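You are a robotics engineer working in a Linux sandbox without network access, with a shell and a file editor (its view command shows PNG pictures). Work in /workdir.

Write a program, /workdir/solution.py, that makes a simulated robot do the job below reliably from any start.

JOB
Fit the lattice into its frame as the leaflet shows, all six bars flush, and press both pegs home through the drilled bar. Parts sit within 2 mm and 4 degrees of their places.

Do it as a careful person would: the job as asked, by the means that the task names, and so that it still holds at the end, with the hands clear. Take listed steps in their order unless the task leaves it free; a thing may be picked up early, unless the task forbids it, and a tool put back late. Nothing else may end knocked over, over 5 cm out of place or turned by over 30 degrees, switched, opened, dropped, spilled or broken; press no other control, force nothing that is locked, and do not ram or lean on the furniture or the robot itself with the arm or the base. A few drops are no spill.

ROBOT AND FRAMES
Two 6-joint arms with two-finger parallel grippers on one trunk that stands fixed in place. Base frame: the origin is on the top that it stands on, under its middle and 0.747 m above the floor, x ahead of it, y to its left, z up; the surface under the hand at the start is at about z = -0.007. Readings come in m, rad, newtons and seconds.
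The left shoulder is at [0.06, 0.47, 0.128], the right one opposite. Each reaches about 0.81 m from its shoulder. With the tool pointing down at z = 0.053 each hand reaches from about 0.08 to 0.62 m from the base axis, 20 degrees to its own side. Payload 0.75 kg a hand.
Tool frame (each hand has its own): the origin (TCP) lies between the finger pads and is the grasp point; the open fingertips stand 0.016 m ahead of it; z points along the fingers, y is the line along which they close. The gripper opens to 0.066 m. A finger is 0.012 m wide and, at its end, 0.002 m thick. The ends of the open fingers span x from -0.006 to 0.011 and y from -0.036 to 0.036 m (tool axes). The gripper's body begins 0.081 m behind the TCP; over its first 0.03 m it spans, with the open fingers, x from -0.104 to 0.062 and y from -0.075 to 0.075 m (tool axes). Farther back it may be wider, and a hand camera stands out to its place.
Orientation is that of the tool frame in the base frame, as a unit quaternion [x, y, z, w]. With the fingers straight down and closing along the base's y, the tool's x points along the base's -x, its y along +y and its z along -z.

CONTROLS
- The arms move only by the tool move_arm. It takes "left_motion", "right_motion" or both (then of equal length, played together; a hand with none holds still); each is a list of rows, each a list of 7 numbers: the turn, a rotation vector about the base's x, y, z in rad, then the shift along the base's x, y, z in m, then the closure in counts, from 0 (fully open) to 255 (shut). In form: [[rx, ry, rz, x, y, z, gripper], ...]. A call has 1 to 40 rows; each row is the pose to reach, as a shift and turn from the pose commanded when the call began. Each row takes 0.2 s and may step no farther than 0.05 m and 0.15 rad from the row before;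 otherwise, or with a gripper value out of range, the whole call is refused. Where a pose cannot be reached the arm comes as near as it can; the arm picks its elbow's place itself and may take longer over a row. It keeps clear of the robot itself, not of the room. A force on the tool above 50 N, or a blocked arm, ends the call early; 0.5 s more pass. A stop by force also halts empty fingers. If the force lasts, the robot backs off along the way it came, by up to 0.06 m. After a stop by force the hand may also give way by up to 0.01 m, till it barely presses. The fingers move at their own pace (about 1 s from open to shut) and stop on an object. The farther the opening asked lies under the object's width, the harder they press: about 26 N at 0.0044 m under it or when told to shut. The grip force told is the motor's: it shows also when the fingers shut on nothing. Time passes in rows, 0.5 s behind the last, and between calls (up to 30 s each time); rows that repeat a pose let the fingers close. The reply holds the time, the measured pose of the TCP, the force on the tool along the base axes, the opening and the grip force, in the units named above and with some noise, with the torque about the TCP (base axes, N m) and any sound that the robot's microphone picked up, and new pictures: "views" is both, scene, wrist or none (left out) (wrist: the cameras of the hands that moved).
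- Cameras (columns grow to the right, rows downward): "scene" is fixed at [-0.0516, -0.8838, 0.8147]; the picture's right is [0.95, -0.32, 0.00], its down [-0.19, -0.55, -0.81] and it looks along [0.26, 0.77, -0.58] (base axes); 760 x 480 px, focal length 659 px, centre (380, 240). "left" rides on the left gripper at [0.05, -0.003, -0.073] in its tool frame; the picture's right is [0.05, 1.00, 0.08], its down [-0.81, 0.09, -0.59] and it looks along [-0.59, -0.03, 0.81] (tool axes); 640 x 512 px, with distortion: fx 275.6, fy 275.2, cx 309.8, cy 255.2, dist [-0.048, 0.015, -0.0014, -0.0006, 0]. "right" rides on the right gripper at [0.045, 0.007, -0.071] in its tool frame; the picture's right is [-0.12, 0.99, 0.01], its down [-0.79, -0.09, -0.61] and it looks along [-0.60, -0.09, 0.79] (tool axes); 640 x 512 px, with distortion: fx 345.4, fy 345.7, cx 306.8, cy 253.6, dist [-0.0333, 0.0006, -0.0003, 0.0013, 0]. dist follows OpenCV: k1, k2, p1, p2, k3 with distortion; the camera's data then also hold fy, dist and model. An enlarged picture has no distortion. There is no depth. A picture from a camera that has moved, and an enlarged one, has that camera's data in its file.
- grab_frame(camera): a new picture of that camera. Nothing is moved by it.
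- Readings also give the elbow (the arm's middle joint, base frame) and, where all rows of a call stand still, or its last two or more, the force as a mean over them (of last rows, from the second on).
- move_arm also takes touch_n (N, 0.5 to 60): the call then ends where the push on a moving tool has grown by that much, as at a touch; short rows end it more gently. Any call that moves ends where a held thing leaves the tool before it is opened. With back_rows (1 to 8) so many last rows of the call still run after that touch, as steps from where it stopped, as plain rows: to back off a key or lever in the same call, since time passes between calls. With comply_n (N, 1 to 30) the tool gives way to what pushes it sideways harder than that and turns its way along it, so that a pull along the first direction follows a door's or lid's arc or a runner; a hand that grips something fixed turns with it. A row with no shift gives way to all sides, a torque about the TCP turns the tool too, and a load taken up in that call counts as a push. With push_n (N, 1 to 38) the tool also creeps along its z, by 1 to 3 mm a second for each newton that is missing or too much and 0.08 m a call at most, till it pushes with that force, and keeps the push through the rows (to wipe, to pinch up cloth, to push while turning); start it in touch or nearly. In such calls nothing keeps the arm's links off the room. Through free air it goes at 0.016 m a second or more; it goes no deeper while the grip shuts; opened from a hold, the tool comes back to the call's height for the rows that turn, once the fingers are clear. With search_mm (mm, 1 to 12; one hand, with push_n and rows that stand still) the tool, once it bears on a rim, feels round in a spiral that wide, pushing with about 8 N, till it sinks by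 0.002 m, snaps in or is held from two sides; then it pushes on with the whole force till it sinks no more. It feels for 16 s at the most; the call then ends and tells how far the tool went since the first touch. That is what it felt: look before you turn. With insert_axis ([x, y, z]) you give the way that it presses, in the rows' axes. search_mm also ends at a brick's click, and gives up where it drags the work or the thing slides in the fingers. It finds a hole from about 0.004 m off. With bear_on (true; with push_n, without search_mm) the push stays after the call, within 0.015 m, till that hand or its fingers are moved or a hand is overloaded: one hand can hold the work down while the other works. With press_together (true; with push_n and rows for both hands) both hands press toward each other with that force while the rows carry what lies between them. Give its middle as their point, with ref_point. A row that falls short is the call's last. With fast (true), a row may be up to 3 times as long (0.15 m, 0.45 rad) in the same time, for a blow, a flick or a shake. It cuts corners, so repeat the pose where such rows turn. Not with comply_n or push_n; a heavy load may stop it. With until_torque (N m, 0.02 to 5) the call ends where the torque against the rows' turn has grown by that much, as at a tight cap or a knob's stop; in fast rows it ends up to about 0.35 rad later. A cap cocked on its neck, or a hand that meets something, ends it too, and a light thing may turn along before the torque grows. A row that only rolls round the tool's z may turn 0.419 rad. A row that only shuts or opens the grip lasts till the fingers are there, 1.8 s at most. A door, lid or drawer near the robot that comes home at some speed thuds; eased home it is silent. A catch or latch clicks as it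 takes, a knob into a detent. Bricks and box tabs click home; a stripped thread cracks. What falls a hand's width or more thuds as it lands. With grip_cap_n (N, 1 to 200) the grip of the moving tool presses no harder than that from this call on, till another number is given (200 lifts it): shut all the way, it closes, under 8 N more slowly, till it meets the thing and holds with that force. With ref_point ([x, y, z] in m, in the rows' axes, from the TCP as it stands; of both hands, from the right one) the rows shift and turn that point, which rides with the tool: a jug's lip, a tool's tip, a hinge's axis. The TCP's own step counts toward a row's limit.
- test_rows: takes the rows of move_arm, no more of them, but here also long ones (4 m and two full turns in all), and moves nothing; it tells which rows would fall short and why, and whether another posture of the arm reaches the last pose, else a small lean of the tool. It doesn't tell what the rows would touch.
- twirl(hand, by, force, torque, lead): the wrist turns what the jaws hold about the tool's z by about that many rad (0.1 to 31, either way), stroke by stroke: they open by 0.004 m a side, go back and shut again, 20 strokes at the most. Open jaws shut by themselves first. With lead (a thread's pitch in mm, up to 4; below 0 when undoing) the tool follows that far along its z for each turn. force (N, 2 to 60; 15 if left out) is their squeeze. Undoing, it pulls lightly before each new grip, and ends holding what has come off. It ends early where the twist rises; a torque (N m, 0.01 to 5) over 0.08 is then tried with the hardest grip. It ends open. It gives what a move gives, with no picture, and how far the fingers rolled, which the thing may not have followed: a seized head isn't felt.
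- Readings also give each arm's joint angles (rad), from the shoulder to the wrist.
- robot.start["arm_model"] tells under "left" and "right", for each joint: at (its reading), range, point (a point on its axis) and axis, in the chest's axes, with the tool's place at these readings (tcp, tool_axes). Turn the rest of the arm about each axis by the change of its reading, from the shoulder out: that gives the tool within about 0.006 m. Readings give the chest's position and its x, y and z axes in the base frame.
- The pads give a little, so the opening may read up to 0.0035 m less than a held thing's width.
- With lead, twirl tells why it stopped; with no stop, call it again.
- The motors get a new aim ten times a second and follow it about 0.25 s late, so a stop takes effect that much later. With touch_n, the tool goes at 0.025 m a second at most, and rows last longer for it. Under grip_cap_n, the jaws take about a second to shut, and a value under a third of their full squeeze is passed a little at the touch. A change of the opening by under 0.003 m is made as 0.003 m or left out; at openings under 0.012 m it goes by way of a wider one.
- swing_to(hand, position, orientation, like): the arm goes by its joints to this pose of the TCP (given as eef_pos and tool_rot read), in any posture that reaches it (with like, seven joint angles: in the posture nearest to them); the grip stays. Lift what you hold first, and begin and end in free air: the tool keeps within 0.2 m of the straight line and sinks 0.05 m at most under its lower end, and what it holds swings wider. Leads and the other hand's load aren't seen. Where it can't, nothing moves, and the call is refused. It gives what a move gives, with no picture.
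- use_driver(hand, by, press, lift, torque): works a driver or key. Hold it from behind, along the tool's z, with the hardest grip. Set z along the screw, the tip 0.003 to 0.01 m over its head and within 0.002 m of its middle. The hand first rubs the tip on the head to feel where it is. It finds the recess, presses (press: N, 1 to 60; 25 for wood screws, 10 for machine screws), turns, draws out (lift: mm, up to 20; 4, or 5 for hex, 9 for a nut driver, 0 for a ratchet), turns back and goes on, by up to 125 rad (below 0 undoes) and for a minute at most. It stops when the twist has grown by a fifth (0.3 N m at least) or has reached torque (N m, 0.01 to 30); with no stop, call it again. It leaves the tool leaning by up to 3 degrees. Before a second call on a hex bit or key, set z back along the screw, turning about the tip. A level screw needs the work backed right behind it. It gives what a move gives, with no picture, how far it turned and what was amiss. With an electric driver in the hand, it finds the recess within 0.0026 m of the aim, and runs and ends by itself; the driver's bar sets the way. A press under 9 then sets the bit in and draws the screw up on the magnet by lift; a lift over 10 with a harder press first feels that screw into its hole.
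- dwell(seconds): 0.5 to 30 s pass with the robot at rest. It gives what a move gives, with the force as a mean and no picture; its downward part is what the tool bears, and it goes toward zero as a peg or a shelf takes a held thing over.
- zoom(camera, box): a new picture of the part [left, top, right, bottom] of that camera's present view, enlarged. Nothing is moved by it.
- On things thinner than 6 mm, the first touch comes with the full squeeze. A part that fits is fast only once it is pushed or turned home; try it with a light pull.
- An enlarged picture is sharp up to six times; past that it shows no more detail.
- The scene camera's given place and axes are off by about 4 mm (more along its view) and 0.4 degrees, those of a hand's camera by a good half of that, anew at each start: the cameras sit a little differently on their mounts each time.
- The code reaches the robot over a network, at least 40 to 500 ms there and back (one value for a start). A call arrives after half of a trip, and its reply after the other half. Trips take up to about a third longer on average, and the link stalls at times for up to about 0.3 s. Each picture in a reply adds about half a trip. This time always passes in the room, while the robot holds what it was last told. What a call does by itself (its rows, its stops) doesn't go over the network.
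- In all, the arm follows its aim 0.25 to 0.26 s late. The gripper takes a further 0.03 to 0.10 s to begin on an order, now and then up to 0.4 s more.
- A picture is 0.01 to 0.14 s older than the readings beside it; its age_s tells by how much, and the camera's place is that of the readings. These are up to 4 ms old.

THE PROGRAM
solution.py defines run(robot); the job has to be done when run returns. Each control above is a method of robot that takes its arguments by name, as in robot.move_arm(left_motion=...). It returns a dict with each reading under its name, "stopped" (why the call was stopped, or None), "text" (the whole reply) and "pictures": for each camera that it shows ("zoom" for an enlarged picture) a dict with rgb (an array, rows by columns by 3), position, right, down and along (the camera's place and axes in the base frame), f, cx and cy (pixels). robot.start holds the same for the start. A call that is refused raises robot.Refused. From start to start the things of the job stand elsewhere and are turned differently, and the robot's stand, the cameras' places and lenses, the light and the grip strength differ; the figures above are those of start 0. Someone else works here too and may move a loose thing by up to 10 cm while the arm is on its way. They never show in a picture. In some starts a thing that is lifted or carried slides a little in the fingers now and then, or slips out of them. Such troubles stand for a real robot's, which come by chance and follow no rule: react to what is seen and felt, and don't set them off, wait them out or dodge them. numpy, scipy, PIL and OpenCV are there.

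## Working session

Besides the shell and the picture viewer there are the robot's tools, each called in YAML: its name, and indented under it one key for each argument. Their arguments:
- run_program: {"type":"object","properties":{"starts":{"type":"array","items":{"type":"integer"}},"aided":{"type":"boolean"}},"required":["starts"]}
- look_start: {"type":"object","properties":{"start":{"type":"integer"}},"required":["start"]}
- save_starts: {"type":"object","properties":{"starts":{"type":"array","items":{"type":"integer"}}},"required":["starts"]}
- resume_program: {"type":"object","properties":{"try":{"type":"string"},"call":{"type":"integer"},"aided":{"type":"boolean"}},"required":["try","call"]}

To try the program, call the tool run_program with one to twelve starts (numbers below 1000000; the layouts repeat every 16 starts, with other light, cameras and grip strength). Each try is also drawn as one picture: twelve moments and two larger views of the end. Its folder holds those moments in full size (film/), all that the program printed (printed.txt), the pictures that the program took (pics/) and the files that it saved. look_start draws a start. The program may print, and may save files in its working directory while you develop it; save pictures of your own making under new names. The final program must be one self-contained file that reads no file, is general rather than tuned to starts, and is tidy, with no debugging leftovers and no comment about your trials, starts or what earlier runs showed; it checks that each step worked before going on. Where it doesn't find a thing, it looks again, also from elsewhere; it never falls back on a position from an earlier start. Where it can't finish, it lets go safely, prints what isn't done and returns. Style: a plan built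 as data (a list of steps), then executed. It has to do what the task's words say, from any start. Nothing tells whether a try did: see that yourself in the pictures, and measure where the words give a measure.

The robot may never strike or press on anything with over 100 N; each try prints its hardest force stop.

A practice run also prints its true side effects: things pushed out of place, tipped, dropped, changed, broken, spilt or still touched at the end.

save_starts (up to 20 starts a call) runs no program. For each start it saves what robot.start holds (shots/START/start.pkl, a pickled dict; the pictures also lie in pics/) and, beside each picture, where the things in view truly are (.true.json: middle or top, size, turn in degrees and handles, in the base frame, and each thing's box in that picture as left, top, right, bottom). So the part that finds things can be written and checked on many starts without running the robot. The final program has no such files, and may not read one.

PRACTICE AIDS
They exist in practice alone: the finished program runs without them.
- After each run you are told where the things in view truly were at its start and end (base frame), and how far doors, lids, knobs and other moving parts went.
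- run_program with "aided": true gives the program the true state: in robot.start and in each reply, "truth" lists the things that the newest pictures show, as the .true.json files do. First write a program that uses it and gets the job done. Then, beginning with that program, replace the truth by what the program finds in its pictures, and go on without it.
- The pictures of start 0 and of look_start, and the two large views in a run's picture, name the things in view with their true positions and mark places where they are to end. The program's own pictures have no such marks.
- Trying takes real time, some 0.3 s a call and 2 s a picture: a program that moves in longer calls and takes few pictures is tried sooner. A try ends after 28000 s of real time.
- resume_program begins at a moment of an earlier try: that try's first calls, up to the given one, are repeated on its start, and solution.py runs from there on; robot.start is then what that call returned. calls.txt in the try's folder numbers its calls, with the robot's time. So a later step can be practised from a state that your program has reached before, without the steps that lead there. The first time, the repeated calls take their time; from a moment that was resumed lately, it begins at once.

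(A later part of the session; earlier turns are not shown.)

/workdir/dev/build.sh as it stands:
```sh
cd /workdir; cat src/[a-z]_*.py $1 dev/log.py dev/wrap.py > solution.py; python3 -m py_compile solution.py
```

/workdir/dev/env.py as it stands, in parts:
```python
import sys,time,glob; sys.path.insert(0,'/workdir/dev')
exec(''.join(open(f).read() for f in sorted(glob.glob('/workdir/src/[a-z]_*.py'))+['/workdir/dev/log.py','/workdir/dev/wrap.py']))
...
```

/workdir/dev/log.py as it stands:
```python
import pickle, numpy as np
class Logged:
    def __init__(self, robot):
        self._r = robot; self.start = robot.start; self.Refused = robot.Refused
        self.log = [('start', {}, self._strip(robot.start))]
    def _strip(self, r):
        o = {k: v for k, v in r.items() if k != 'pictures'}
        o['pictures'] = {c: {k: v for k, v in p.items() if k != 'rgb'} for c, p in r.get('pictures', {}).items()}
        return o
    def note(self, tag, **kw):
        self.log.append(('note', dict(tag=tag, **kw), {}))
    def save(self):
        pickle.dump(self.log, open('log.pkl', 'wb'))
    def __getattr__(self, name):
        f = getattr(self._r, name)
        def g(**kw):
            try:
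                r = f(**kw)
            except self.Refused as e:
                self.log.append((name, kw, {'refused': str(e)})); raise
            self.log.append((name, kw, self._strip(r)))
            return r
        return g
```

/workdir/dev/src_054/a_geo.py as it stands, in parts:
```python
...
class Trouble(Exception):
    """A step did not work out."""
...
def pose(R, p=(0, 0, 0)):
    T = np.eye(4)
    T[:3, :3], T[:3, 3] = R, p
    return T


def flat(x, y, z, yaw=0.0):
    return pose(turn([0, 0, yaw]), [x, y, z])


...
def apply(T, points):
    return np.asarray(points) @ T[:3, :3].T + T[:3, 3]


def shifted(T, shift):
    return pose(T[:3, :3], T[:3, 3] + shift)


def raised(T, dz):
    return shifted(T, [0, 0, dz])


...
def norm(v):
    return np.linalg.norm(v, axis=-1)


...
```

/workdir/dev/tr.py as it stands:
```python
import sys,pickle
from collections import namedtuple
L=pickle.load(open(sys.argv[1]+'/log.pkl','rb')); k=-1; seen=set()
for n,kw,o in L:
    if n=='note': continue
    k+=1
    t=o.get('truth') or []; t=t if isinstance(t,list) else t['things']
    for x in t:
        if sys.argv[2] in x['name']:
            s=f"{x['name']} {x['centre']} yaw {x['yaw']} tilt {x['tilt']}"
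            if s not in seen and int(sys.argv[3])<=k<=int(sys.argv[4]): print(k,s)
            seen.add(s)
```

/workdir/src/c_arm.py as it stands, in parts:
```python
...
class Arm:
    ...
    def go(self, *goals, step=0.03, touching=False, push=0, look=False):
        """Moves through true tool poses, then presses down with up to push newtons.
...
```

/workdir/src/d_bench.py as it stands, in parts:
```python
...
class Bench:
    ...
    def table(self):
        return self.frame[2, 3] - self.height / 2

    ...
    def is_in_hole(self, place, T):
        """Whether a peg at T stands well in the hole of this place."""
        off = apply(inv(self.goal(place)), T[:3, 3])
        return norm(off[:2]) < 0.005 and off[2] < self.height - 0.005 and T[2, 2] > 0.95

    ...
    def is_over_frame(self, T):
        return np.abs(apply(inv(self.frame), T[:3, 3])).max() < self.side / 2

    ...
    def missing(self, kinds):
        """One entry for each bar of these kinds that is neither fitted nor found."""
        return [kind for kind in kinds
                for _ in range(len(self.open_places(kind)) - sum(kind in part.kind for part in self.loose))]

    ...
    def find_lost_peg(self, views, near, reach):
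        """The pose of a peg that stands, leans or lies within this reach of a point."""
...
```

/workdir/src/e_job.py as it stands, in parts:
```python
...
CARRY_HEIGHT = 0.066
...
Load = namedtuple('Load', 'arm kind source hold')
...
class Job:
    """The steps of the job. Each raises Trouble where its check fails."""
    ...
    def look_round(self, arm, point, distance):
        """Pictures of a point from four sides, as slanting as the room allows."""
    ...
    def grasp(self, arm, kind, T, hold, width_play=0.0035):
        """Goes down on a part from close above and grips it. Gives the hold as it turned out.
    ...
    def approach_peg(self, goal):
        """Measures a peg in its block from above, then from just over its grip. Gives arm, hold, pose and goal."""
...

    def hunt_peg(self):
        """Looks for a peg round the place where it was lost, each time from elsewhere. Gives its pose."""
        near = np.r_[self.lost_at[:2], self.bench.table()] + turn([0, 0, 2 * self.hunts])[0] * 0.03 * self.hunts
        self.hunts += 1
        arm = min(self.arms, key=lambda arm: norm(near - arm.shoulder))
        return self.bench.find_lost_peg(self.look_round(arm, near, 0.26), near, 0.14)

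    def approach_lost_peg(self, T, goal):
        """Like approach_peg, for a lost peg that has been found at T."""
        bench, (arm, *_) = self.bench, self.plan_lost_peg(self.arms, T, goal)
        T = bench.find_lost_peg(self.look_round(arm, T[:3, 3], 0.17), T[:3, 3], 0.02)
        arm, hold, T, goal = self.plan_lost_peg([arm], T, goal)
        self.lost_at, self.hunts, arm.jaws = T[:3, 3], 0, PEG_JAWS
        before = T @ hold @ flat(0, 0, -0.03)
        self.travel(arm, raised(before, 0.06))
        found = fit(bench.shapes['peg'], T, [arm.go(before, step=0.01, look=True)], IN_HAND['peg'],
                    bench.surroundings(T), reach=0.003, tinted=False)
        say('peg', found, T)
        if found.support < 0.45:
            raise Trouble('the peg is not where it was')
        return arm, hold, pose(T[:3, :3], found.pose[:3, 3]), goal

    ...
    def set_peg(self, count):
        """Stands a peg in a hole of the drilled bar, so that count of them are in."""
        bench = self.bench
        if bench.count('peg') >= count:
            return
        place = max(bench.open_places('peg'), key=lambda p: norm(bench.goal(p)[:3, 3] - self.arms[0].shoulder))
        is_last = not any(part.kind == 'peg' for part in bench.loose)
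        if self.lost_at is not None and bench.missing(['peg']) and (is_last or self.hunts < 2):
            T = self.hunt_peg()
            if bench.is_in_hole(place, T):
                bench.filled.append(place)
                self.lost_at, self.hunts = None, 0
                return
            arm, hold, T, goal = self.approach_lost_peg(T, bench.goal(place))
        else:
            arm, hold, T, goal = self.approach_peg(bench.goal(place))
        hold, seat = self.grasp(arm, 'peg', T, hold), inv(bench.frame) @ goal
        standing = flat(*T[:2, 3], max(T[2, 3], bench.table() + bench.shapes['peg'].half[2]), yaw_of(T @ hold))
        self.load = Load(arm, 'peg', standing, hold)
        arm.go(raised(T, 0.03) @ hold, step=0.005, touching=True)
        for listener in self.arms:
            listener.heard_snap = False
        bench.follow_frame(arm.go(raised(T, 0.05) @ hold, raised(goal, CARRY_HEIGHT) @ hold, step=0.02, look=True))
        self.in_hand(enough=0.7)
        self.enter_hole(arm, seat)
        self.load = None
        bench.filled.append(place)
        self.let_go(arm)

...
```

```bash
cd /workdir && cat > /tmp/e3.py <<'E'
import sys; sys.path.insert(0,'/workdir/dev'); from ed import *
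cut(J,"        is_last = not any","        hold, seat = self.grasp(arm, 'peg'","""        just_lost = self.lost_at is not None and self.hunts < 2 and bench.missing(['peg'])
        if just_lost or not any(part.kind == 'peg' for part in bench.loose):
            T = self.hunt_peg()
            if bench.is_in_hole(place, T):
                bench.filled.append(place)
                return
            arm, hold, T, goal = self.approach_lost_peg(T, bench.goal(place))
        else:
            arm, hold, T, goal = self.approach_peg(bench.goal(place))
""")
cut(J,"    def hunt_peg","    def approach_lost_peg",'''    def hunt_peg(self):
        """Looks for a peg where it was lost, or else round the block, each time from elsewhere. Gives its pose."""
        bench = self.bench
        if self.lost_at is None and not bench.block:
            raise Trouble('the peg block is not seen')
        x, y, _ = bench.block[0][1][:3, 3] if self.lost_at is None else self.lost_at
        near = apply(flat(x, y, bench.table(), 2 * self.hunts), [0.03 * self.hunts, 0, 0])
        self.hunts += 1
        arm = min(self.arms, key=lambda arm: norm(near - arm.shoulder))
        return bench.find_lost_peg(self.look_round(arm, near, 0.26), near, 0.14)

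''')
E
python3 /tmp/e3.py; cat > dev/pegdrop.py <<'E'

# practice only: lets each peg go once on its way
_approach = Job.approach_peg
def _dropping(self, goal):
    arm, hold, T, goal = _approach(self, goal)
    if not hasattr(self, 'rng'):
        self.rng, self.drops = np.random.default_rng(int(abs(self.arms[0].bias[1]) * 1e8)), 0
    self.drops += 1
    if self.drops > 2:
        return arm, hold, T, goal
    hold = self.grasp(arm, 'peg', T, hold)
    self.load = Load(arm, 'peg', T, hold)
    arm.go(raised(T, 0.03) @ hold, step=0.005, touching=True)
    line = arm.line(raised(T, 0.05) @ hold, raised(goal, CARRY_HEIGHT) @ hold, 0.01)
    over = [i for i, S in enumerate(line) if self.bench.is_over_frame(flat(*S[:2, 3], 0))] + [len(line)]
    i = int(self.rng.uniform(0.15, 1) * over[0]) if self.drops == 1 else int(self.rng.uniform(0, 1) * len(line))
    S = line[i]
    arm.go(line[0], S, step=0.02)
    arm.jaws = 0.03
    arm.go(shifted(S, [0.004, -0.012, 0]), step=0.005)
    raise Trouble('TEST DROP')
Job.approach_peg = _dropping
E
sh dev/build.sh dev/pegdrop.py; cat dev/wrap.py
```

```text
import traceback
_LOG = None
def say(tag, *a):
    if _LOG is not None:
        _LOG.note(tag, args=[tuple(x) if isinstance(x, tuple) else str(x) if isinstance(x, Exception) else x for x in a])
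    f = lambda x: np.array2string(np.asarray(x, float), precision=2 if np.abs(x).max() < 2 else 1, suppress_small=True, max_line_width=200, separator=',').replace(' ', '') if isinstance(x, np.ndarray) and x.size else str(x)
    if a and isinstance(a[0], Fit):
        d = gap(inv(a[1]) @ a[0].pose, np.eye(4)) * 1e3
        s = '%.2f/%d %s' % (a[0].support, a[0].count, f(d.round(1)))
    elif tag == 'side': s = str(a[0])
    else: s = ' '.join(f(x) for x in a)
    line = '%d %s %s' % (sum(n != 'note' for n, _, _ in _LOG.log) - 1 if _LOG else 0, tag, s)
    if _LOG is None: print(line)
    else: open('trace.txt', 'a').write(line + '\n')
_run = run
def run(robot):
    global _LOG
    _LOG = Logged(robot)
    try:
        _run(_LOG)
    except Exception:
        print(traceback.format_exc()[-300:])
    finally:
        _LOG.save()
```

run_program:
  starts: [0,2,3,4,5,7,9,11,12,13,14,15]
  aided: true

```text
start 0: the program ran to its end; ended at 803 s after 281 calls; force stops 0; side effects: none; picture: runs/055_start0/film.png
truly, at the start (base frame, m): lattice frame middle [0.301, 0.055, 0.004], turned -91.0 degrees; pale lattice bar middle [0.205, 0.239, 0.004], turned 23.0 degrees; pale lattice bar middle [0.256, -0.146, 0.004], turned 175.0 degrees; pale lattice bar middle [0.269, -0.096, 0.004], turned -1.0 degrees; brown lattice bar middle [0.307, 0.315, 0.004], turned 4.0 degrees; drilled lattice bar middle [0.189, -0.224, 0.004], turned 2.0 degrees; brown lattice bar middle [0.282, 0.52, 0.004], turned -24.0 degrees; dark peg middle [0.195, 0.376, 0.018], turned 122.0 degrees; dark peg middle [0.232, 0.367, 0.018], turned -95.0 degrees; peg block middle [0.213, 0.372, 0.002], turned -14.0 degrees; lattice leaflet middle [0.542, 0.03, 0.124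], turned -87.0 degrees; brass spacer middle [0.317, -0.294, 0.005], turned -135.0 degrees; brass spacer middle [0.195, -0.323, 0.005], turned -114.0 degrees; red wedge middle [0.283, 0.737, 0.022], turned -111.0 degrees
truly, at the end (base frame, m): lattice frame middle [0.293, 0.055, 0.004], turned -92.0 degrees; pale lattice bar middle [0.296, 0.107, 0.004], turned -2.0 degrees; pale lattice bar middle [0.291, 0.003, 0.004], turned 178.0 degrees; pale lattice bar middle [0.294, 0.055, 0.004], turned -2.0 degrees; brown lattice bar middle [0.345, 0.053, 0.004], turned -92.0 degrees; drilled lattice bar middle [0.294, 0.055, 0.004], turned 88.0 degrees; brown lattice bar middle [0.242, 0.057, 0.004], turned -92.0 degrees; dark peg middle [0.298, 0.16, 0.011], turned 54.0 degrees; peg block middle [0.214, 0.374, 0.002], turned -15.0 degrees; brass spacer middle [0.195, -0.323, 0.005], turned -114.0 degrees; brass spacer middle [0.317, -0.294, 0.005], turned -135.0 degrees; guide bar middle [0.412, -0.486, 0.0], turned -104.0 degrees; short rail blank middle [0.186, -0.601, 0.003], turned -124.0 degrees; drill jig leaflet middle [0.575, -0.534, 0.124], turned -90.0 degrees; red wedge middle [0.283, 0.737, 0.022], turned -111.0 degrees; bush block middle [0.293, -0.76, 0.003], turned 0.0 degrees
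Trying to fit the third pale bar: the pale bar is not where it was
Trying to set the first peg: TEST DROP
Trying to set the second peg: TEST DROP
All steps are done.

start 2: the program ran to its end; ended at 737 s after 269 calls; force stops 0; side effects: none; picture: runs/055_start2/film.png
truly, at the start (base frame, m): lattice frame middle [0.251, 0.013, 0.008], turned -72.0 degrees; pale lattice bar middle [0.22, 0.18, 0.008], turned 18.0 degrees; pale lattice bar middle [0.412, -0.248, 0.008], turned -175.0 degrees; pale lattice bar middle [0.31, -0.179, 0.008], turned 9.0 degrees; brown lattice bar middle [0.203, 0.233, 0.008], turned 22.0 degrees; drilled lattice bar middle [0.301, -0.131, 0.008], turned 14.0 degrees; brown lattice bar middle [0.065, 0.272, 0.008], turned -176.0 degrees; dark peg middle [0.206, 0.359, 0.024], turned -152.0 degrees; dark peg middle [0.246, 0.363, 0.024], turned -109.0 degrees; lattice leaflet middle [0.552, 0.051, 0.136], turned -77.0 degrees; peg block middle [0.226, 0.361, 0.006], turned 6.0 degrees; brass spacer middle [0.297, -0.304, 0.007], turned -90.0 degrees; red wedge middle [0.116, 0.617, 0.023], turned -73.0 degrees; brass spacer middle [0.389, -0.32, 0.007], turned -124.0 degrees
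truly, at the end (base frame, m): lattice frame middle [0.253, 0.054, 0.008], turned -73.0 degrees; pale lattice bar middle [0.237, 0.107, 0.008], turned 17.0 degrees; pale lattice bar middle [0.269, 0.002, 0.008], turned -163.0 degrees; pale lattice bar middle [0.253, 0.054, 0.008], turned 17.0 degrees; brown lattice bar middle [0.201, 0.039, 0.008], turned -73.0 degrees; drilled lattice bar middle [0.253, 0.055, 0.008], turned 107.0 degrees; brown lattice bar middle [0.306, 0.07, 0.008], turned 107.0 degrees; dark peg middle [0.222, 0.161, 0.015], turned -21.0 degrees; peg block middle [0.224, 0.362, 0.006], turned 7.0 degrees; brass spacer middle [0.297, -0.304, 0.007], turned -90.0 degrees; short rail blank middle [0.263, -0.595, 0.008], turned -95.0 degrees; brass spacer middle [0.389, -0.32, 0.007], turned -124.0 degrees; red wedge middle [0.116, 0.617, 0.023], turned -73.0 degrees; guide bar middle [0.476, -0.517, 0.004], turned -78.0 degrees; drill jig leaflet middle [0.677, -0.487, 0.136], turned -76.0 degrees; bush block middle [0.455, -0.774, 0.006], turned 14.0 degrees
Trying to set the first peg: TEST DROP
Trying to set the first peg: the hand has no proper grip on the peg
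Trying to set the second peg: TEST DROP
All steps are done.

start 3: the program ran to its end; ended at 908 s after 341 calls; force stops 0; side effects: none; picture: runs/055_start3/film.png
truly, at the start (base frame, m): lattice frame middle [0.317, -0.006, 0.007], turned -77.0 degrees; pale lattice bar middle [0.28, -0.187, 0.007], turned -166.0 degrees; pale lattice bar middle [0.418, -0.249, 0.007], turned 13.0 degrees; pale lattice bar middle [0.298, 0.222, 0.007], turned -164.0 degrees; brown lattice bar middle [0.291, 0.157, 0.007], turned -162.0 degrees; drilled lattice bar middle [0.154, 0.241, 0.007], turned -174.0 degrees; brown lattice bar middle [0.46, -0.197, 0.007], turned 10.0 degrees; dark peg middle [0.298, 0.322, 0.023], turned 45.0 degrees; dark peg middle [0.337, 0.338, 0.023], turned 135.0 degrees; brass spacer middle [0.379, -0.327, 0.006], turned -83.0 degrees; brass spacer middle [0.445, -0.322, 0.006], turned -108.0 degrees; peg block middle [0.317, 0.33, 0.005], turned 22.0 degrees; lattice leaflet middle [0.585, 0.108, 0.133], turned -79.0 degrees
truly, at the end (base frame, m): lattice frame middle [0.317, -0.002, 0.007], turned -77.0 degrees; pale lattice bar middle [0.317, -0.002, 0.007], turned -167.0 degrees; pale lattice bar middle [0.33, -0.057, 0.007], turned 13.0 degrees; pale lattice bar middle [0.303, 0.053, 0.007], turned -167.0 degrees; drilled lattice bar middle [0.317, -0.002, 0.007], turned 103.0 degrees; brown lattice bar middle [0.261, -0.015, 0.007], turned 103.0 degrees; dark peg middle [0.333, 0.319, 0.034], turned 151.0 degrees; peg block middle [0.317, 0.331, 0.005], turned 23.0 degrees; brass spacer middle [0.379, -0.327, 0.006], turned -83.0 degrees; short rail blank middle [0.283, -0.619, 0.007], turned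 -88.0 degrees; red wedge middle [0.219, 0.654, 0.022], turned -87.0 degrees; brass spacer middle [0.445, -0.322, 0.006], turned -108.0 degrees; dowel block middle [0.017, 0.62, 0.006], turned 8.0 degrees; guide bar middle [0.582, -0.586, 0.003], turned -73.0 degrees
Trying to fit the first pale bar: the pale bar is not where it was
Trying to set the first peg: TEST DROP
Trying to set the second peg: TEST DROP
Trying to set the second peg: the peg is not where it was
Trying to set the second peg: the peg is not where it was
Trying to set the second peg: the peg is not where it was
Trying to set the second peg: the peg is not where it was
Trying to set the second peg: the peg is not where it was
Trying to set the second peg: the peg is not where it was
Not done: set the second peg; press the second peg home; check that all bars are flush

start 4: the program ran to its end; ended at 1039 s after 359 calls; force stops 0; side effects: none; picture: runs/055_start4/film.png
truly, at the start (base frame, m): lattice frame middle [0.21, 0.007, 0.003], turned 98.0 degrees; pale lattice bar middle [0.281, -0.143, 0.003], turned -172.0 degrees; pale lattice bar middle [0.339, -0.278, 0.003], turned -155.0 degrees; pale lattice bar middle [0.195, 0.191, 0.003], turned 7.0 degrees; brown lattice bar middle [0.342, 0.328, 0.003], turned -170.0 degrees; drilled lattice bar middle [0.234, 0.231, 0.003], turned -170.0 degrees; brown lattice bar middle [0.311, -0.204, 0.003], turned 16.0 degrees; dark peg middle [0.1, 0.305, 0.018], turned -60.0 degrees; dark peg middle [0.139, 0.307, 0.018], turned -72.0 degrees; lattice leaflet middle [0.495, 0.089, 0.122], turned -80.0 degrees; brass spacer middle [0.373, -0.333, 0.003], turned -86.0 degrees; peg block middle [0.12, 0.306, 0.002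], turned 2.0 degrees; brass spacer middle [0.26, -0.388, 0.003], turned -108.0 degrees
truly, at the end (base frame, m): lattice frame middle [0.211, 0.004, 0.003], turned 102.0 degrees; pale lattice bar middle [0.21, 0.004, 0.003], turned -168.0 degrees; pale lattice bar middle [0.222, -0.048, 0.003], turned -168.0 degrees; pale lattice bar middle [0.199, 0.055, 0.003], turned 12.0 degrees; brown lattice bar middle [0.262, 0.015, 0.003], turned 102.0 degrees; drilled lattice bar middle [0.211, 0.004, 0.003], turned 102.0 degrees; brown lattice bar middle [0.159, -0.007, 0.003], turned 102.0 degrees; dark peg middle [0.233, -0.101, 0.011], turned 113.0 degrees; dark peg middle [0.17, 0.154, -0.004], turned 27.0 degrees; brass spacer middle [0.26, -0.388, 0.003], turned -108.0 degrees; short rail blank middle [0.218, -0.564, 0.004], turned -105.0 degrees; brass spacer middle [0.373, -0.333, 0.003], turned -86.0 degrees; peg block middle [0.121, 0.307, 0.002], turned 1.0 degrees; red wedge middle [0.153, 0.634, 0.02], turned -104.0 degrees; guide bar middle [0.508, -0.529, 0.0], turned -84.0 degrees; drill jig leaflet middle [0.637, -0.512, 0.122], turned -80.0 degrees
Trying to set the first peg: TEST DROP
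Trying to set the first peg: the fallen peg is out of reach
Trying to set the first peg: the fallen peg is out of reach
Trying to set the first peg: TEST DROP
Trying to set the first peg: the fallen peg is out of reach
Trying to set the second peg: the fallen peg is out of reach
Trying to set the second peg: no loose peg is seen
Trying to set the second peg: the fallen peg is out of reach
Trying to set the second peg: the fallen peg is out of reach
Trying to set the second peg: the fallen peg is out of reach
Trying to set the second peg: no loose peg is seen
Trying to set the second peg: the peg is not where it was
Not done: set the second peg; press the second peg home; check that all bars are flush

start 5: the program ran to its end; ended at 1407 s after 481 calls; force stops 0; side effects: none; picture: runs/055_start5/film.png
truly, at the start (base frame, m): lattice frame middle [0.325, -0.03, 0.009], turned -16.0 degrees; pale lattice bar middle [0.319, -0.359, 0.009], turned 177.0 degrees; pale lattice bar middle [0.33, 0.357, 0.009], turned -164.0 degrees; pale lattice bar middle [0.331, 0.179, 0.009], turned -6.0 degrees; brown lattice bar middle [0.338, -0.237, 0.009], turned -13.0 degrees; drilled lattice bar middle [0.273, -0.286, 0.009], turned 1.0 degrees; brown lattice bar middle [0.359, 0.137, 0.009], turned -5.0 degrees; dark peg middle [0.277, 0.271, 0.025], turned 60.0 degrees; dark peg middle [0.316, 0.277, 0.025], turned -94.0 degrees; peg block middle [0.297, 0.274, 0.008], turned 10.0 degrees; lattice leaflet middle [0.607, -0.022, 0.121], turned -97.0 degrees
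truly, at the end (base frame, m): lattice frame middle [0.325, -0.032, 0.009], turned -15.0 degrees; pale lattice bar middle [0.377, -0.046, 0.009], turned -105.0 degrees; pale lattice bar middle [0.273, -0.018, 0.009], turned 75.0 degrees; pale lattice bar middle [0.325, -0.032, 0.009], turned -105.0 degrees; brown lattice bar middle [0.311, -0.084, 0.009], turned -15.0 degrees; drilled lattice bar middle [0.325, -0.032, 0.009], turned -15.0 degrees; brown lattice bar middle [0.339, 0.019, 0.009], turned -15.0 degrees; dark peg middle [0.357, 0.086, 0.002], turned -100.0 degrees; brass spacer middle [0.194, -0.404, 0.008], turned -113.0 degrees; brass spacer middle [0.36, -0.438, 0.008], turned -51.0 degrees; red wedge middle [0.289, 0.597, 0.027], turned -76.0 degrees; peg block middle [0.296, 0.276, 0.008], turned 11.0 degrees; dowel block middle [0.161, 0.625, 0.008], turned 21.0 degrees; short rail blank middle [0.172, -0.65, 0.009], turned -93.0 degrees; guide bar middle [0.376, -0.667, 0.006], turned -96.0 degrees; drill jig leaflet middle [0.554, -0.681, 0.121], turned -95.0 degrees
Trying to set the first peg: TEST DROP
Trying to set the first peg: the hand has no proper grip on the peg
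Trying to set the first peg: the hand has no proper grip on the peg
Trying to set the first peg: the fallen peg is out of reach
Trying to set the first peg: the fallen peg is out of reach
Trying to set the first peg: TEST DROP
Trying to set the second peg: the fallen peg is out of reach
Trying to set the second peg: the peg is not where it was
Trying to set the second peg: the hand has no proper grip on the peg
Trying to set the second peg: the hand has no proper grip on the peg
Trying to set the second peg: the peg is not where it was
Trying to set the second peg: the peg is not where it was
Trying to set the second peg: the hand has no proper grip on the peg
Not done: set the second peg; press the second peg home; check that all bars are flush

start 7: the program ran to its end; ended at 888 s after 322 calls; force stops 0; side effects: none; picture: runs/055_start7/film.png
truly, at the start (base frame, m): lattice frame middle [0.317, 0.042, 0.007], turned -82.0 degrees; pale lattice bar middle [0.356, 0.414, 0.007], turned 22.0 degrees; pale lattice bar middle [0.301, 0.257, 0.007], turned 6.0 degrees; pale lattice bar middle [0.295, -0.219, 0.007], turned -176.0 degrees; brown lattice bar middle [0.32, -0.118, 0.007], turned 5.0 degrees; drilled lattice bar middle [0.346, -0.176, 0.007], turned -3.0 degrees; brown lattice bar middle [0.297, 0.219, 0.007], turned -177.0 degrees; dark peg middle [0.145, 0.344, 0.024], turned -48.0 degrees; dark peg middle [0.187, 0.341, 0.024], turned 171.0 degrees; guide bar middle [0.507, -0.47, 0.003], turned -86.0 degrees; brass spacer middle [0.375, -0.306, 0.006], turned -113.0 degrees; short rail blank middle [0.262, -0.575, 0.006], turned -51.0 degrees; drill jig leaflet middle [0.668, -0.511, 0.132], turned -83.0 degrees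; peg block middle [0.166, 0.343, 0.006], turned -4.0 degrees; bush block middle [0.412, -0.768, 0.005], turned 7.0 degrees
truly, at the end (base frame, m): lattice frame middle [0.318, 0.035, 0.007], turned -82.0 degrees; pale lattice bar middle [0.31, 0.092, 0.007], turned 8.0 degrees; pale lattice bar middle [0.318, 0.035, 0.007], turned 8.0 degrees; pale lattice bar middle [0.326, -0.021, 0.007], turned -172.0 degrees; brown lattice bar middle [0.262, 0.027, 0.007], turned 98.0 degrees; drilled lattice bar middle [0.318, 0.035, 0.007], turned 98.0 degrees; brown lattice bar middle [0.374, 0.043, 0.007], turned 98.0 degrees; dark peg middle [0.133, 0.307, -0.001], turned -79.0 degrees; dark peg middle [0.334, -0.078, 0.015], turned 164.0 degrees; brass spacer middle [0.285, -0.376, 0.006], turned -67.0 degrees; short rail blank middle [0.262, -0.575, 0.006], turned -51.0 degrees; peg block middle [0.166, 0.344, 0.006], turned -4.0 degrees; brass spacer middle [0.375, -0.306, 0.006], turned -113.0 degrees; trial dowel middle [0.135, 0.656, 0.025], turned -82.0 degrees; guide bar middle [0.507, -0.47, 0.003], turned -86.0 degrees; red wedge middle [0.256, 0.722, 0.021], turned -78.0 degrees
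Trying to fit the first brown bar: the brown bar is not where it was
Trying to set the first peg: TEST DROP
Trying to set the second peg: TEST DROP
Trying to set the second peg: the hand has no proper grip on the peg
Trying to set the second peg: the left arm stopped: stopped in row 8 (left hand): the arm was blocked (arm near the robot's body); the commanded pose is now the measured one
Trying to set the second peg: the hand has no proper grip on the peg
Trying to set the second peg: the left arm stopped: stopped in row 7 (left hand): the arm was blocked (arm near the robot's body); the commanded pose is now the measured one
Trying to set the second peg: the hand has no proper grip on the peg
Trying to set the second peg: the left arm stopped: stopped in row 6 (left hand): the arm was blocked (arm near the robot's body); the commanded pose is now the measured one
Not done: set the second peg; press the second peg home; check that all bars are flush

start 9: the program ran to its end; ended at 797 s after 270 calls; force stops 0; side effects: none; picture: runs/055_start9/film.png
truly, at the start (base frame, m): lattice frame middle [0.301, 0.058, 0.005], turned -76.0 degrees; pale lattice bar middle [0.281, 0.204, 0.005], turned 10.0 degrees; pale lattice bar middle [0.372, -0.266, 0.005], turned -166.0 degrees; pale lattice bar middle [0.246, 0.307, 0.005], turned 7.0 degrees; brown lattice bar middle [0.257, -0.132, 0.005], turned 22.0 degrees; drilled lattice bar middle [0.326, 0.27, 0.005], turned -163.0 degrees; brown lattice bar middle [0.319, -0.189, 0.005], turned -162.0 degrees; dark peg middle [0.336, 0.433, 0.02], turned 35.0 degrees; dark peg middle [0.371, 0.45, 0.02], turned 148.0 degrees; lattice leaflet middle [0.554, 0.067, 0.124], turned -74.0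 degrees; brass spacer middle [0.3, -0.386, 0.005], turned -48.0 degrees; brass spacer middle [0.434, -0.349, 0.005], turned -40.0 degrees; peg block middle [0.353, 0.442, 0.003], turned 26.0 degrees
truly, at the end (base frame, m): lattice frame middle [0.307, 0.045, 0.005], turned -79.0 degrees; pale lattice bar middle [0.307, 0.045, 0.005], turned 11.0 degrees; pale lattice bar middle [0.317, -0.007, 0.005], turned -169.0 degrees; pale lattice bar middle [0.297, 0.096, 0.005], turned 11.0 degrees; brown lattice bar middle [0.359, 0.055, 0.005], turned 101.0 degrees; drilled lattice bar middle [0.307, 0.045, 0.005], turned 101.0 degrees; brown lattice bar middle [0.256, 0.035, 0.005], turned -79.0 degrees; dark peg middle [0.328, -0.06, 0.012], turned 38.0 degrees; dark peg middle [0.287, 0.149, 0.012], turned 105.0 degrees; brass spacer middle [0.3, -0.386, 0.005], turned -48.0 degrees; peg block middle [0.355, 0.442, 0.003], turned 26.0 degrees; short rail blank middle [0.29, -0.546, 0.005], turned -73.0 degrees; brass spacer middle [0.434, -0.349, 0.005], turned -40.0 degrees; guide bar middle [0.532, -0.495, 0.001], turned -89.0 degrees; bush block middle [0.468, -0.75, 0.004], turned 12.0 degrees
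Trying to set the first peg: TEST DROP
Trying to set the second peg: TEST DROP
Trying to set the second peg: the peg is not where it was
All steps are done.

start 11: the program ran to its end; ended at 764 s after 274 calls; force stops 0; side effects: none; picture: runs/055_start11/film.png
truly, at the start (base frame, m): lattice frame middle [0.255, 0.029, 0.007], turned -74.0 degrees; pale lattice bar middle [0.26, 0.197, 0.007], turned 13.0 degrees; pale lattice bar middle [0.388, -0.239, 0.007], turned -177.0 degrees; pale lattice bar middle [0.278, -0.211, 0.007], turned -172.0 degrees; brown lattice bar middle [0.205, -0.149, 0.007], turned 12.0 degrees; drilled lattice bar middle [0.194, 0.253, 0.007], turned -169.0 degrees; brown lattice bar middle [0.288, 0.35, 0.007], turned -163.0 degrees; lattice leaflet middle [0.558, 0.076, 0.135], turned -85.0 degrees; brass spacer middle [0.403, -0.292, 0.006], turned -114.0 degrees; peg block middle [0.093, 0.304, 0.005], turned -13.0 degrees
truly, at the end (base frame, m): lattice frame middle [0.25, 0.027, 0.007], turned -76.0 degrees; pale lattice bar middle [0.237, 0.08, 0.007], turned 14.0 degrees; pale lattice bar middle [0.264, -0.027, 0.007], turned -166.0 degrees; pale lattice bar middle [0.251, 0.027, 0.007], turned -166.0 degrees; brown lattice bar middle [0.197, 0.013, 0.007], turned 104.0 degrees; drilled lattice bar middle [0.25, 0.027, 0.007], turned 104.0 degrees; brown lattice bar middle [0.304, 0.04, 0.007], turned 104.0 degrees; dark peg middle [0.222, 0.135, 0.014], turned -78.0 degrees; short rail blank middle [0.25, -0.514, 0.007], turned -67.0 degrees; brass spacer middle [0.237, -0.354, 0.006], turned -29.0 degrees; brass spacer middle [0.403, -0.292, 0.006], turned -114.0 degrees; peg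 block middle [0.095, 0.304, 0.005], turned -12.0 degrees; guide bar middle [0.483, -0.508, 0.003], turned -97.0 degrees; red wedge middle [0.175, 0.705, 0.022], turned -29.0 degrees; drill jig leaflet middle [0.644, -0.513, 0.135], turned -82.0 degrees; bush block middle [0.396, -0.777, 0.006], turned 8.0 degrees
Trying to fit the second pale bar: the pale bar is not where it was
Trying to set the first peg: TEST DROP
Trying to set the second peg: TEST DROP
All steps are done.

start 12: the program ran to its end; ended at 665 s after 244 calls; force stops 0; side effects: none; picture: runs/055_start12/film.png
truly, at the start (base frame, m): lattice frame middle [0.251, 0.0, 0.004], turned 93.0 degrees; pale lattice bar middle [0.507, -0.277, 0.004], turned -164.0 degrees; pale lattice bar middle [0.33, -0.194, 0.004], turned 7.0 degrees; pale lattice bar middle [0.177, 0.267, 0.004], turned 7.0 degrees; brown lattice bar middle [0.278, 0.153, 0.004], turned 178.0 degrees; drilled lattice bar middle [0.261, 0.228, 0.004], turned -164.0 degrees; brown lattice bar middle [0.354, -0.235, 0.004], turned 13.0 degrees; dark peg middle [0.235, 0.354, 0.019], turned -133.0 degrees; dark peg middle [0.273, 0.341, 0.019], turned 44.0 degrees; lattice leaflet middle [0.559, 0.052, 0.135], turned -81.0 degrees; peg block middle [0.254, 0.348, 0.002], turned -19.0 degrees; brass spacer middle [0.388, -0.416, 0.003], turned -89.0 degrees
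truly, at the end (base frame, m): lattice frame middle [0.252, 0.003, 0.004], turned 95.0 degrees; pale lattice bar middle [0.257, -0.052, 0.004], turned -175.0 degrees; pale lattice bar middle [0.252, 0.003, 0.004], turned 5.0 degrees; pale lattice bar middle [0.247, 0.058, 0.004], turned 5.0 degrees; brown lattice bar middle [0.307, 0.008, 0.004], turned 95.0 degrees; drilled lattice bar middle [0.252, 0.003, 0.004], turned 95.0 degrees; brown lattice bar middle [0.197, -0.002, 0.004], turned 95.0 degrees; dark peg middle [0.262, -0.108, 0.011], turned 79.0 degrees; dark peg middle [0.241, 0.114, 0.011], turned -152.0 degrees; brass spacer middle [0.295, -0.45, 0.003], turned -79.0 degrees; peg block middle [0.254, 0.35, 0.002], turned -18.0 degrees; brass spacer middle [0.388, -0.416, 0.003], turned -89.0 degrees; red wedge middle [0.216, 0.634, 0.021], turned -54.0 degrees; short rail blank middle [0.285, -0.64, 0.004], turned -85.0 degrees; guide bar middle [0.492, -0.573, -0.001], turned -74.0 degrees; dowel block middle [0.031, 0.63, 0.003], turned 12.0 degrees
Trying to set the first peg: TEST DROP
Trying to set the second peg: TEST DROP
All steps are done.

start 13: the program ran to its end; ended at 712 s after 242 calls; force stops 0; side effects: none; picture: runs/055_start13/film.png
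truly, at the start (base frame, m): lattice frame middle [0.344, -0.08, 0.003], turned -98.0 degrees; pale lattice bar middle [0.353, 0.131, 0.003], turned 178.0 degrees; pale lattice bar middle [0.378, -0.255, 0.003], turned 178.0 degrees; pale lattice bar middle [0.372, 0.167, 0.003], turned -2.0 degrees; brown lattice bar middle [0.342, 0.079, 0.003], turned -5.0 degrees; drilled lattice bar middle [0.28, -0.391, 0.003], turned 167.0 degrees; brown lattice bar middle [0.227, -0.31, 0.003], turned 3.0 degrees; dark peg middle [0.302, 0.256, 0.018], turned 55.0 degrees; dark peg middle [0.336, 0.233, 0.018], turned 121.0 degrees; peg block middle [0.319, 0.245, 0.001], turned -33.0 degrees; lattice leaflet middle [0.633, -0.138, 0.132], turned -96.0 degrees; brass spacer middle [0.279, -0.438, 0.002], turned -56.0 degrees; brass spacer middle [0.363, -0.459, 0.002], turned -145.0 degrees
truly, at the end (base frame, m): lattice frame middle [0.341, -0.077, 0.003], turned -98.0 degrees; pale lattice bar middle [0.342, -0.077, 0.003], turned 172.0 degrees; pale lattice bar middle [0.334, -0.131, 0.003], turned 172.0 degrees; pale lattice bar middle [0.349, -0.023, 0.003], turned -8.0 degrees; brown lattice bar middle [0.288, -0.07, 0.003], turned -98.0 degrees; drilled lattice bar middle [0.342, -0.077, 0.003], turned -98.0 degrees; brown lattice bar middle [0.396, -0.085, 0.003], turned 82.0 degrees; dark peg middle [0.357, 0.032, 0.011], turned -168.0 degrees; dark peg middle [0.326, -0.186, 0.01], turned -32.0 degrees; brass spacer middle [0.279, -0.438, 0.002], turned -56.0 degrees; trial dowel middle [0.302, 0.541, 0.019], turned -107.0 degrees; trial dowel middle [0.267, 0.551, 0.019], turned -107.0 degrees; brass spacer middle [0.363, -0.459, 0.002], turned -145.0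 degrees; trial dowel middle [0.232, 0.562, 0.019], turned -107.0 degrees; trial dowel middle [0.312, 0.576, 0.019], turned -107.0 degrees; trial dowel middle [0.277, 0.586, 0.019], turned -107.0 degrees
Trying to set the first peg: TEST DROP
Trying to set the second peg: TEST DROP
All steps are done.

start 14: the program ran to its end; ended at 1004 s after 328 calls; force stops 1, the hardest at 50 N; side effects: none; picture: runs/055_start14/film.png
truly, at the start (base frame, m): lattice frame middle [0.205, 0.001, 0.007], turned 6.0 degrees; pale lattice bar middle [0.309, 0.179, 0.007], turned 1.0 degrees; pale lattice bar middle [0.328, 0.239, 0.007], turned 11.0 degrees; pale lattice bar middle [0.291, -0.293, 0.007], turned -162.0 degrees; brown lattice bar middle [0.282, 0.305, 0.007], turned 12.0 degrees; drilled lattice bar middle [0.341, -0.153, 0.007], turned 7.0 degrees; brown lattice bar middle [0.204, -0.218, 0.007], turned 14.0 degrees; dark peg middle [0.268, 0.381, 0.023], turned 40.0 degrees; dark peg middle [0.31, 0.378, 0.023], turned 102.0 degrees; guide bar middle [0.49, -0.556, 0.002], turned -95.0 degrees; brass spacer middle [0.336, -0.345, 0.007], turned -74.0 degrees; short rail blank middle [0.293, -0.585, 0.006], turned -90.0 degrees; brass spacer middle [0.274, -0.348, 0.007], turned -93.0 degrees; drill jig leaflet middle [0.648, -0.542, 0.127], turned -84.0 degrees; peg block middle [0.289, 0.38, 0.005], turned -4.0 degrees; bush block middle [0.388, -0.793, 0.006], turned 6.0 degrees
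truly, at the end (base frame, m): lattice frame middle [0.248, 0.018, 0.007], turned 19.0 degrees; pale lattice bar middle [0.248, 0.018, 0.007], turned -71.0 degrees; pale lattice bar middle [0.302, 0.036, 0.007], turned -71.0 degrees; pale lattice bar middle [0.195, -0.001, 0.007], turned -71.0 degrees; brown lattice bar middle [0.23, 0.072, 0.007], turned 19.0 degrees; drilled lattice bar middle [0.248, 0.018, 0.007], turned 19.0 degrees; brown lattice bar middle [0.267, -0.036, 0.007], turned 19.0 degrees; dark peg middle [0.292, 0.198, -0.001], turned 8.0 degrees; dark peg middle [0.31, 0.352, 0.023], turned 86.0 degrees; peg block middle [0.289, 0.361, 0.005], turned -18.0 degrees; brass spacer middle [0.274, -0.348, 0.007], turned -93.0 degrees; brass spacer middle [0.336, -0.345, 0.007], turned -74.0 degrees; short rail blank middle [0.293, -0.585, 0.006], turned -90.0 degrees; guide bar middle [0.49, -0.556, 0.002], turned -95.0 degrees; drill jig leaflet middle [0.648, -0.542, 0.127], turned -84.0 degrees; bush block middle [0.388, -0.793, 0.006], turned 6.0 degrees
Trying to set the first peg: TEST DROP
Trying to set the first peg: the left arm stopped: stopped in row 10 (left hand): the force on the tool passed its limit at 50 N (the readings are from after the stop); the commanded pose is now the measured one
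Trying to set the first peg: the hand has no proper grip on the peg
Trying to set the first peg: the fallen peg is out of reach
Trying to set the first peg: the fallen peg is out of reach
Trying to set the first peg: the peg is not where it was
Trying to set the first peg: the peg is not where it was
Not done: set the first peg; press the first peg home; set the second peg; press the second peg home; check that all bars are flush

start 15: the program ran to its end; ended at 782 s after 274 calls; force stops 0; side effects: none; picture: runs/055_start15/film.png
truly, at the start (base frame, m): lattice frame middle [0.221, 0.021, 0.003], turned 95.0 degrees; pale lattice bar middle [0.275, 0.185, 0.003], turned 1.0 degrees; pale lattice bar middle [0.229, 0.23, 0.003], turned 11.0 degrees; pale lattice bar middle [0.435, 0.408, 0.003], turned 171.0 degrees; brown lattice bar middle [0.337, -0.298, 0.003], turned -6.0 degrees; drilled lattice bar middle [0.311, -0.151, 0.003], turned 172.0 degrees; brown lattice bar middle [0.303, -0.23, 0.003], turned 9.0 degrees; dark peg middle [0.352, 0.307, 0.02], turned -40.0 degrees; dark peg middle [0.384, 0.334, 0.02], turned 57.0 degrees; peg block middle [0.368, 0.321, 0.002], turned 40.0 degrees; lattice leaflet middle [0.557, 0.042, 0.117], turned -85.0 degrees; brass spacer middle [0.304, -0.373, 0.004], turned -48.0 degrees; brass spacer middle [0.251, -0.39, 0.004], turned -113.0 degrees
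truly, at the end (base frame, m): lattice frame middle [0.222, 0.012, 0.003], turned 93.0 degrees; pale lattice bar middle [0.225, -0.044, 0.003], turned 3.0 degrees; pale lattice bar middle [0.222, 0.012, 0.003], turned 3.0 degrees; pale lattice bar middle [0.218, 0.069, 0.003], turned -177.0 degrees; brown lattice bar middle [0.165, 0.009, 0.003], turned 93.0 degrees; drilled lattice bar middle [0.222, 0.012, 0.003], turned -87.0 degrees; brown lattice bar middle [0.278, 0.015, 0.003], turned 93.0 degrees; dark peg middle [0.228, -0.102, 0.011], turned 30.0 degrees; dark peg middle [0.215, 0.127, 0.011], turned 34.0 degrees; brass spacer middle [0.251, -0.39, 0.004], turned -113.0 degrees; brass spacer middle [0.304, -0.373, 0.004], turned -48.0 degrees; peg block middle [0.368, 0.323, 0.002], turned 38.0 degrees; red wedge middle [0.209, 0.682, 0.021], turned -131.0 degrees; guide bar middle [0.451, -0.574, 0.0], turned -88.0 degrees; trial dowel middle [0.029, 0.668, 0.02], turned -63.0 degrees; drill jig leaflet middle [0.607, -0.546, 0.117], turned -85.0 degrees
Trying to set the first peg: TEST DROP
Trying to set the first peg: the hand has no proper grip on the peg
Trying to set the second peg: TEST DROP
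All steps are done.
```

```bash
cd /workdir && grep -l SHORT runs/055*/trace.txt; for s in 2 14 15; do echo "=== $s"; python3 dev/tr.py runs/055_start$s "lattice frame" 0 600 | awk 'NR%4==1' | cut -c1-60 | head -14;  awk '/TEST DROP/{f=1} f' runs/055_start$s/trace.txt | grep -E "TROUBLE|lost|grasp|pressed|SHORT" | cut -c1-110 | head -16; done
```

```text
runs/055_start14/trace.txt
runs/055_start4/trace.txt
runs/055_start5/trace.txt
runs/055_start7/trace.txt
=== 2
0 lattice frame [0.251, 0.013, 0.008] yaw -72.0 tilt 0
83 lattice frame [0.249, 0.015, 0.008] yaw -73.0 tilt 0
118 lattice frame [0.251, 0.007, 0.008] yaw -72.0 tilt 0
163 lattice frame [0.254, 0.052, 0.008] yaw -73.0 tilt 0
131 TROUBLE TEST DROP
148 lost [1.86,1.86,1.86,1.86] [200.2,215.1,1.1] 89.0
148 plan lost 1.57 right -40.0 [0.44,0.61,-0.66] 11.5
153 lost [1.9,1.9,1.9,1.9] [200.3,216.1,2.6] 89.0
153 plan lost 1.59 right -40.0 [0.43,0.62,-0.66] 11.0
157 grasp [-5.2,3.7,6.4,10.8,-7.3,12.2]
158 grasp [-4.3,4.,6.4,14.1,-7.8,10.7]
159 grasp [-4.3,3.8,6.4,15.8,-7.1,11.3]
160 TROUBLE the hand has no proper grip on the peg
180 lost [1.82,1.81,1.81,1.8] [200.5,218.3,0.5] 90.0
180 plan lost 3.2 left -40.0 [-0.42,-0.64,-0.65] 25.4
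184 lost [1.8,1.8,1.8,1.7] [200.4,218.7,1.] 88.0
184 plan lost 4.46 left -40.0 [-0.44,-0.66,-0.62] 22.6
188 grasp [1.2,0.4,0.2,-1.7,2.1,-0.1]
209 pressed [0.,0.,0.4] [1.5,4.4,19.7] True
215 grasp [1.,0.3,0.2,-0.3,-1.7,3.5]
=== 14
0 lattice frame [0.205, 0.001, 0.007] yaw 6.0 tilt 0
83 lattice frame [0.206, -0.001, 0.007] yaw 5.0 tilt 0
119 lattice frame [0.207, 0.004, 0.007] yaw 6.0 tilt 0
193 lattice frame [0.208, 0.001, 0.007] yaw 6.0 tilt 0
201 lattice frame [0.209, -0.002, 0.007] yaw 7.0 tilt 0
220 lattice frame [0.215, 0.002, 0.007] yaw 8.0 tilt 0
224 lattice frame [0.24, 0.018, 0.007] yaw 11.0 tilt 0
133 TROUBLE TEST DROP
150 lost [1.87,1.87,1.87,1.81] [310.9,275.9,-1.4] 90.0
150 plan lost 2.67 left -40.0 [0.68,0.35,-0.65] 21.4
154 lost [1.93,1.93,1.92,1.73] [310.8,275.8,-0.7] 90.0
154 plan lost 2.63 left -40.0 [0.67,0.35,-0.65] 21.3
158 grasp [1.,-0.2,0.3,1.4,4.4,-1.]
204 TROUBLE the left arm stopped: stopped in row 10 (left hand): the force on the tool passed its limit at 50 
208 SHORT [1.16,0.52,-0.97,-1.67,0.25,-1.64]
212 SHORT [1.1,0.44,-0.88,-1.53,0.33,-1.44]
216 SHORT [1.04,0.35,-0.77,-1.39,0.36,-1.26]
220 SHORT [0.96,0.27,-0.66,-1.2,0.36,-1.03]
229 SHORT [0.23,-0.3,0.68,-0.71,-0.75,-0.05]
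245 lost [1.67,1.67,1.67,1.65] [291.7,199.8,-0.9] 88.0
245 plan lost 36.89 left 50.0 [-0.19,-0.67,-0.72] 2.2
249 lost [1.8,1.8,1.8,1.8] [292.,200.1,-1.5] 90.0
249 plan lost 36.71 left 50.0 [-0.19,-0.65,-0.74] 1.7
=== 15
0 lattice frame [0.221, 0.021, 0.003] yaw 95.0 tilt 0
74 lattice frame [0.222, 0.022, 0.003] yaw 94.0 tilt 0
122 lattice frame [0.222, 0.02, 0.003] yaw 94.0 tilt 0
136 TROUBLE TEST DROP
153 lost [1.86,1.86,1.86,1.85] [291.4,197.1,-4.8] 90.0
153 plan lost 4.58 left 50.0 [0.67,0.03,-0.74] 8.7
157 lost [1.76,1.76,1.76,1.76] [291.5,197.5,-4.6] 90.0
157 plan lost 4.58 left 50.0 [0.67,0.03,-0.74] 9.5
161 grasp [-0.2,-1.1,2.4,2.5,-0.7,-6.]
162 TROUBLE the hand has no proper grip on the peg
181 lost [1.85,1.85,1.84,1.84] [292.1,198.6,-5.1] 89.0
181 plan lost 4.6 left 50.0 [0.66,0.03,-0.75] 10.7
185 lost [1.85,1.85,1.85,1.85] [292.,198.9,-4.9] 90.0
185 plan lost 4.59 left 50.0 [0.67,0.03,-0.74] 8.9
189 grasp [1.8,-1.9,0.8,-4.4,-6.2,1.]
213 pressed [0.,0.,-0.63] [1.,1.9,23.2] True
219 grasp [0.3,0.4,1.3,-1.8,4.7,5.4]
223 TROUBLE TEST DROP
240 lost [1.89,1.88,1.88,1.67] [321.9,261.7,9.1] 0.0
```

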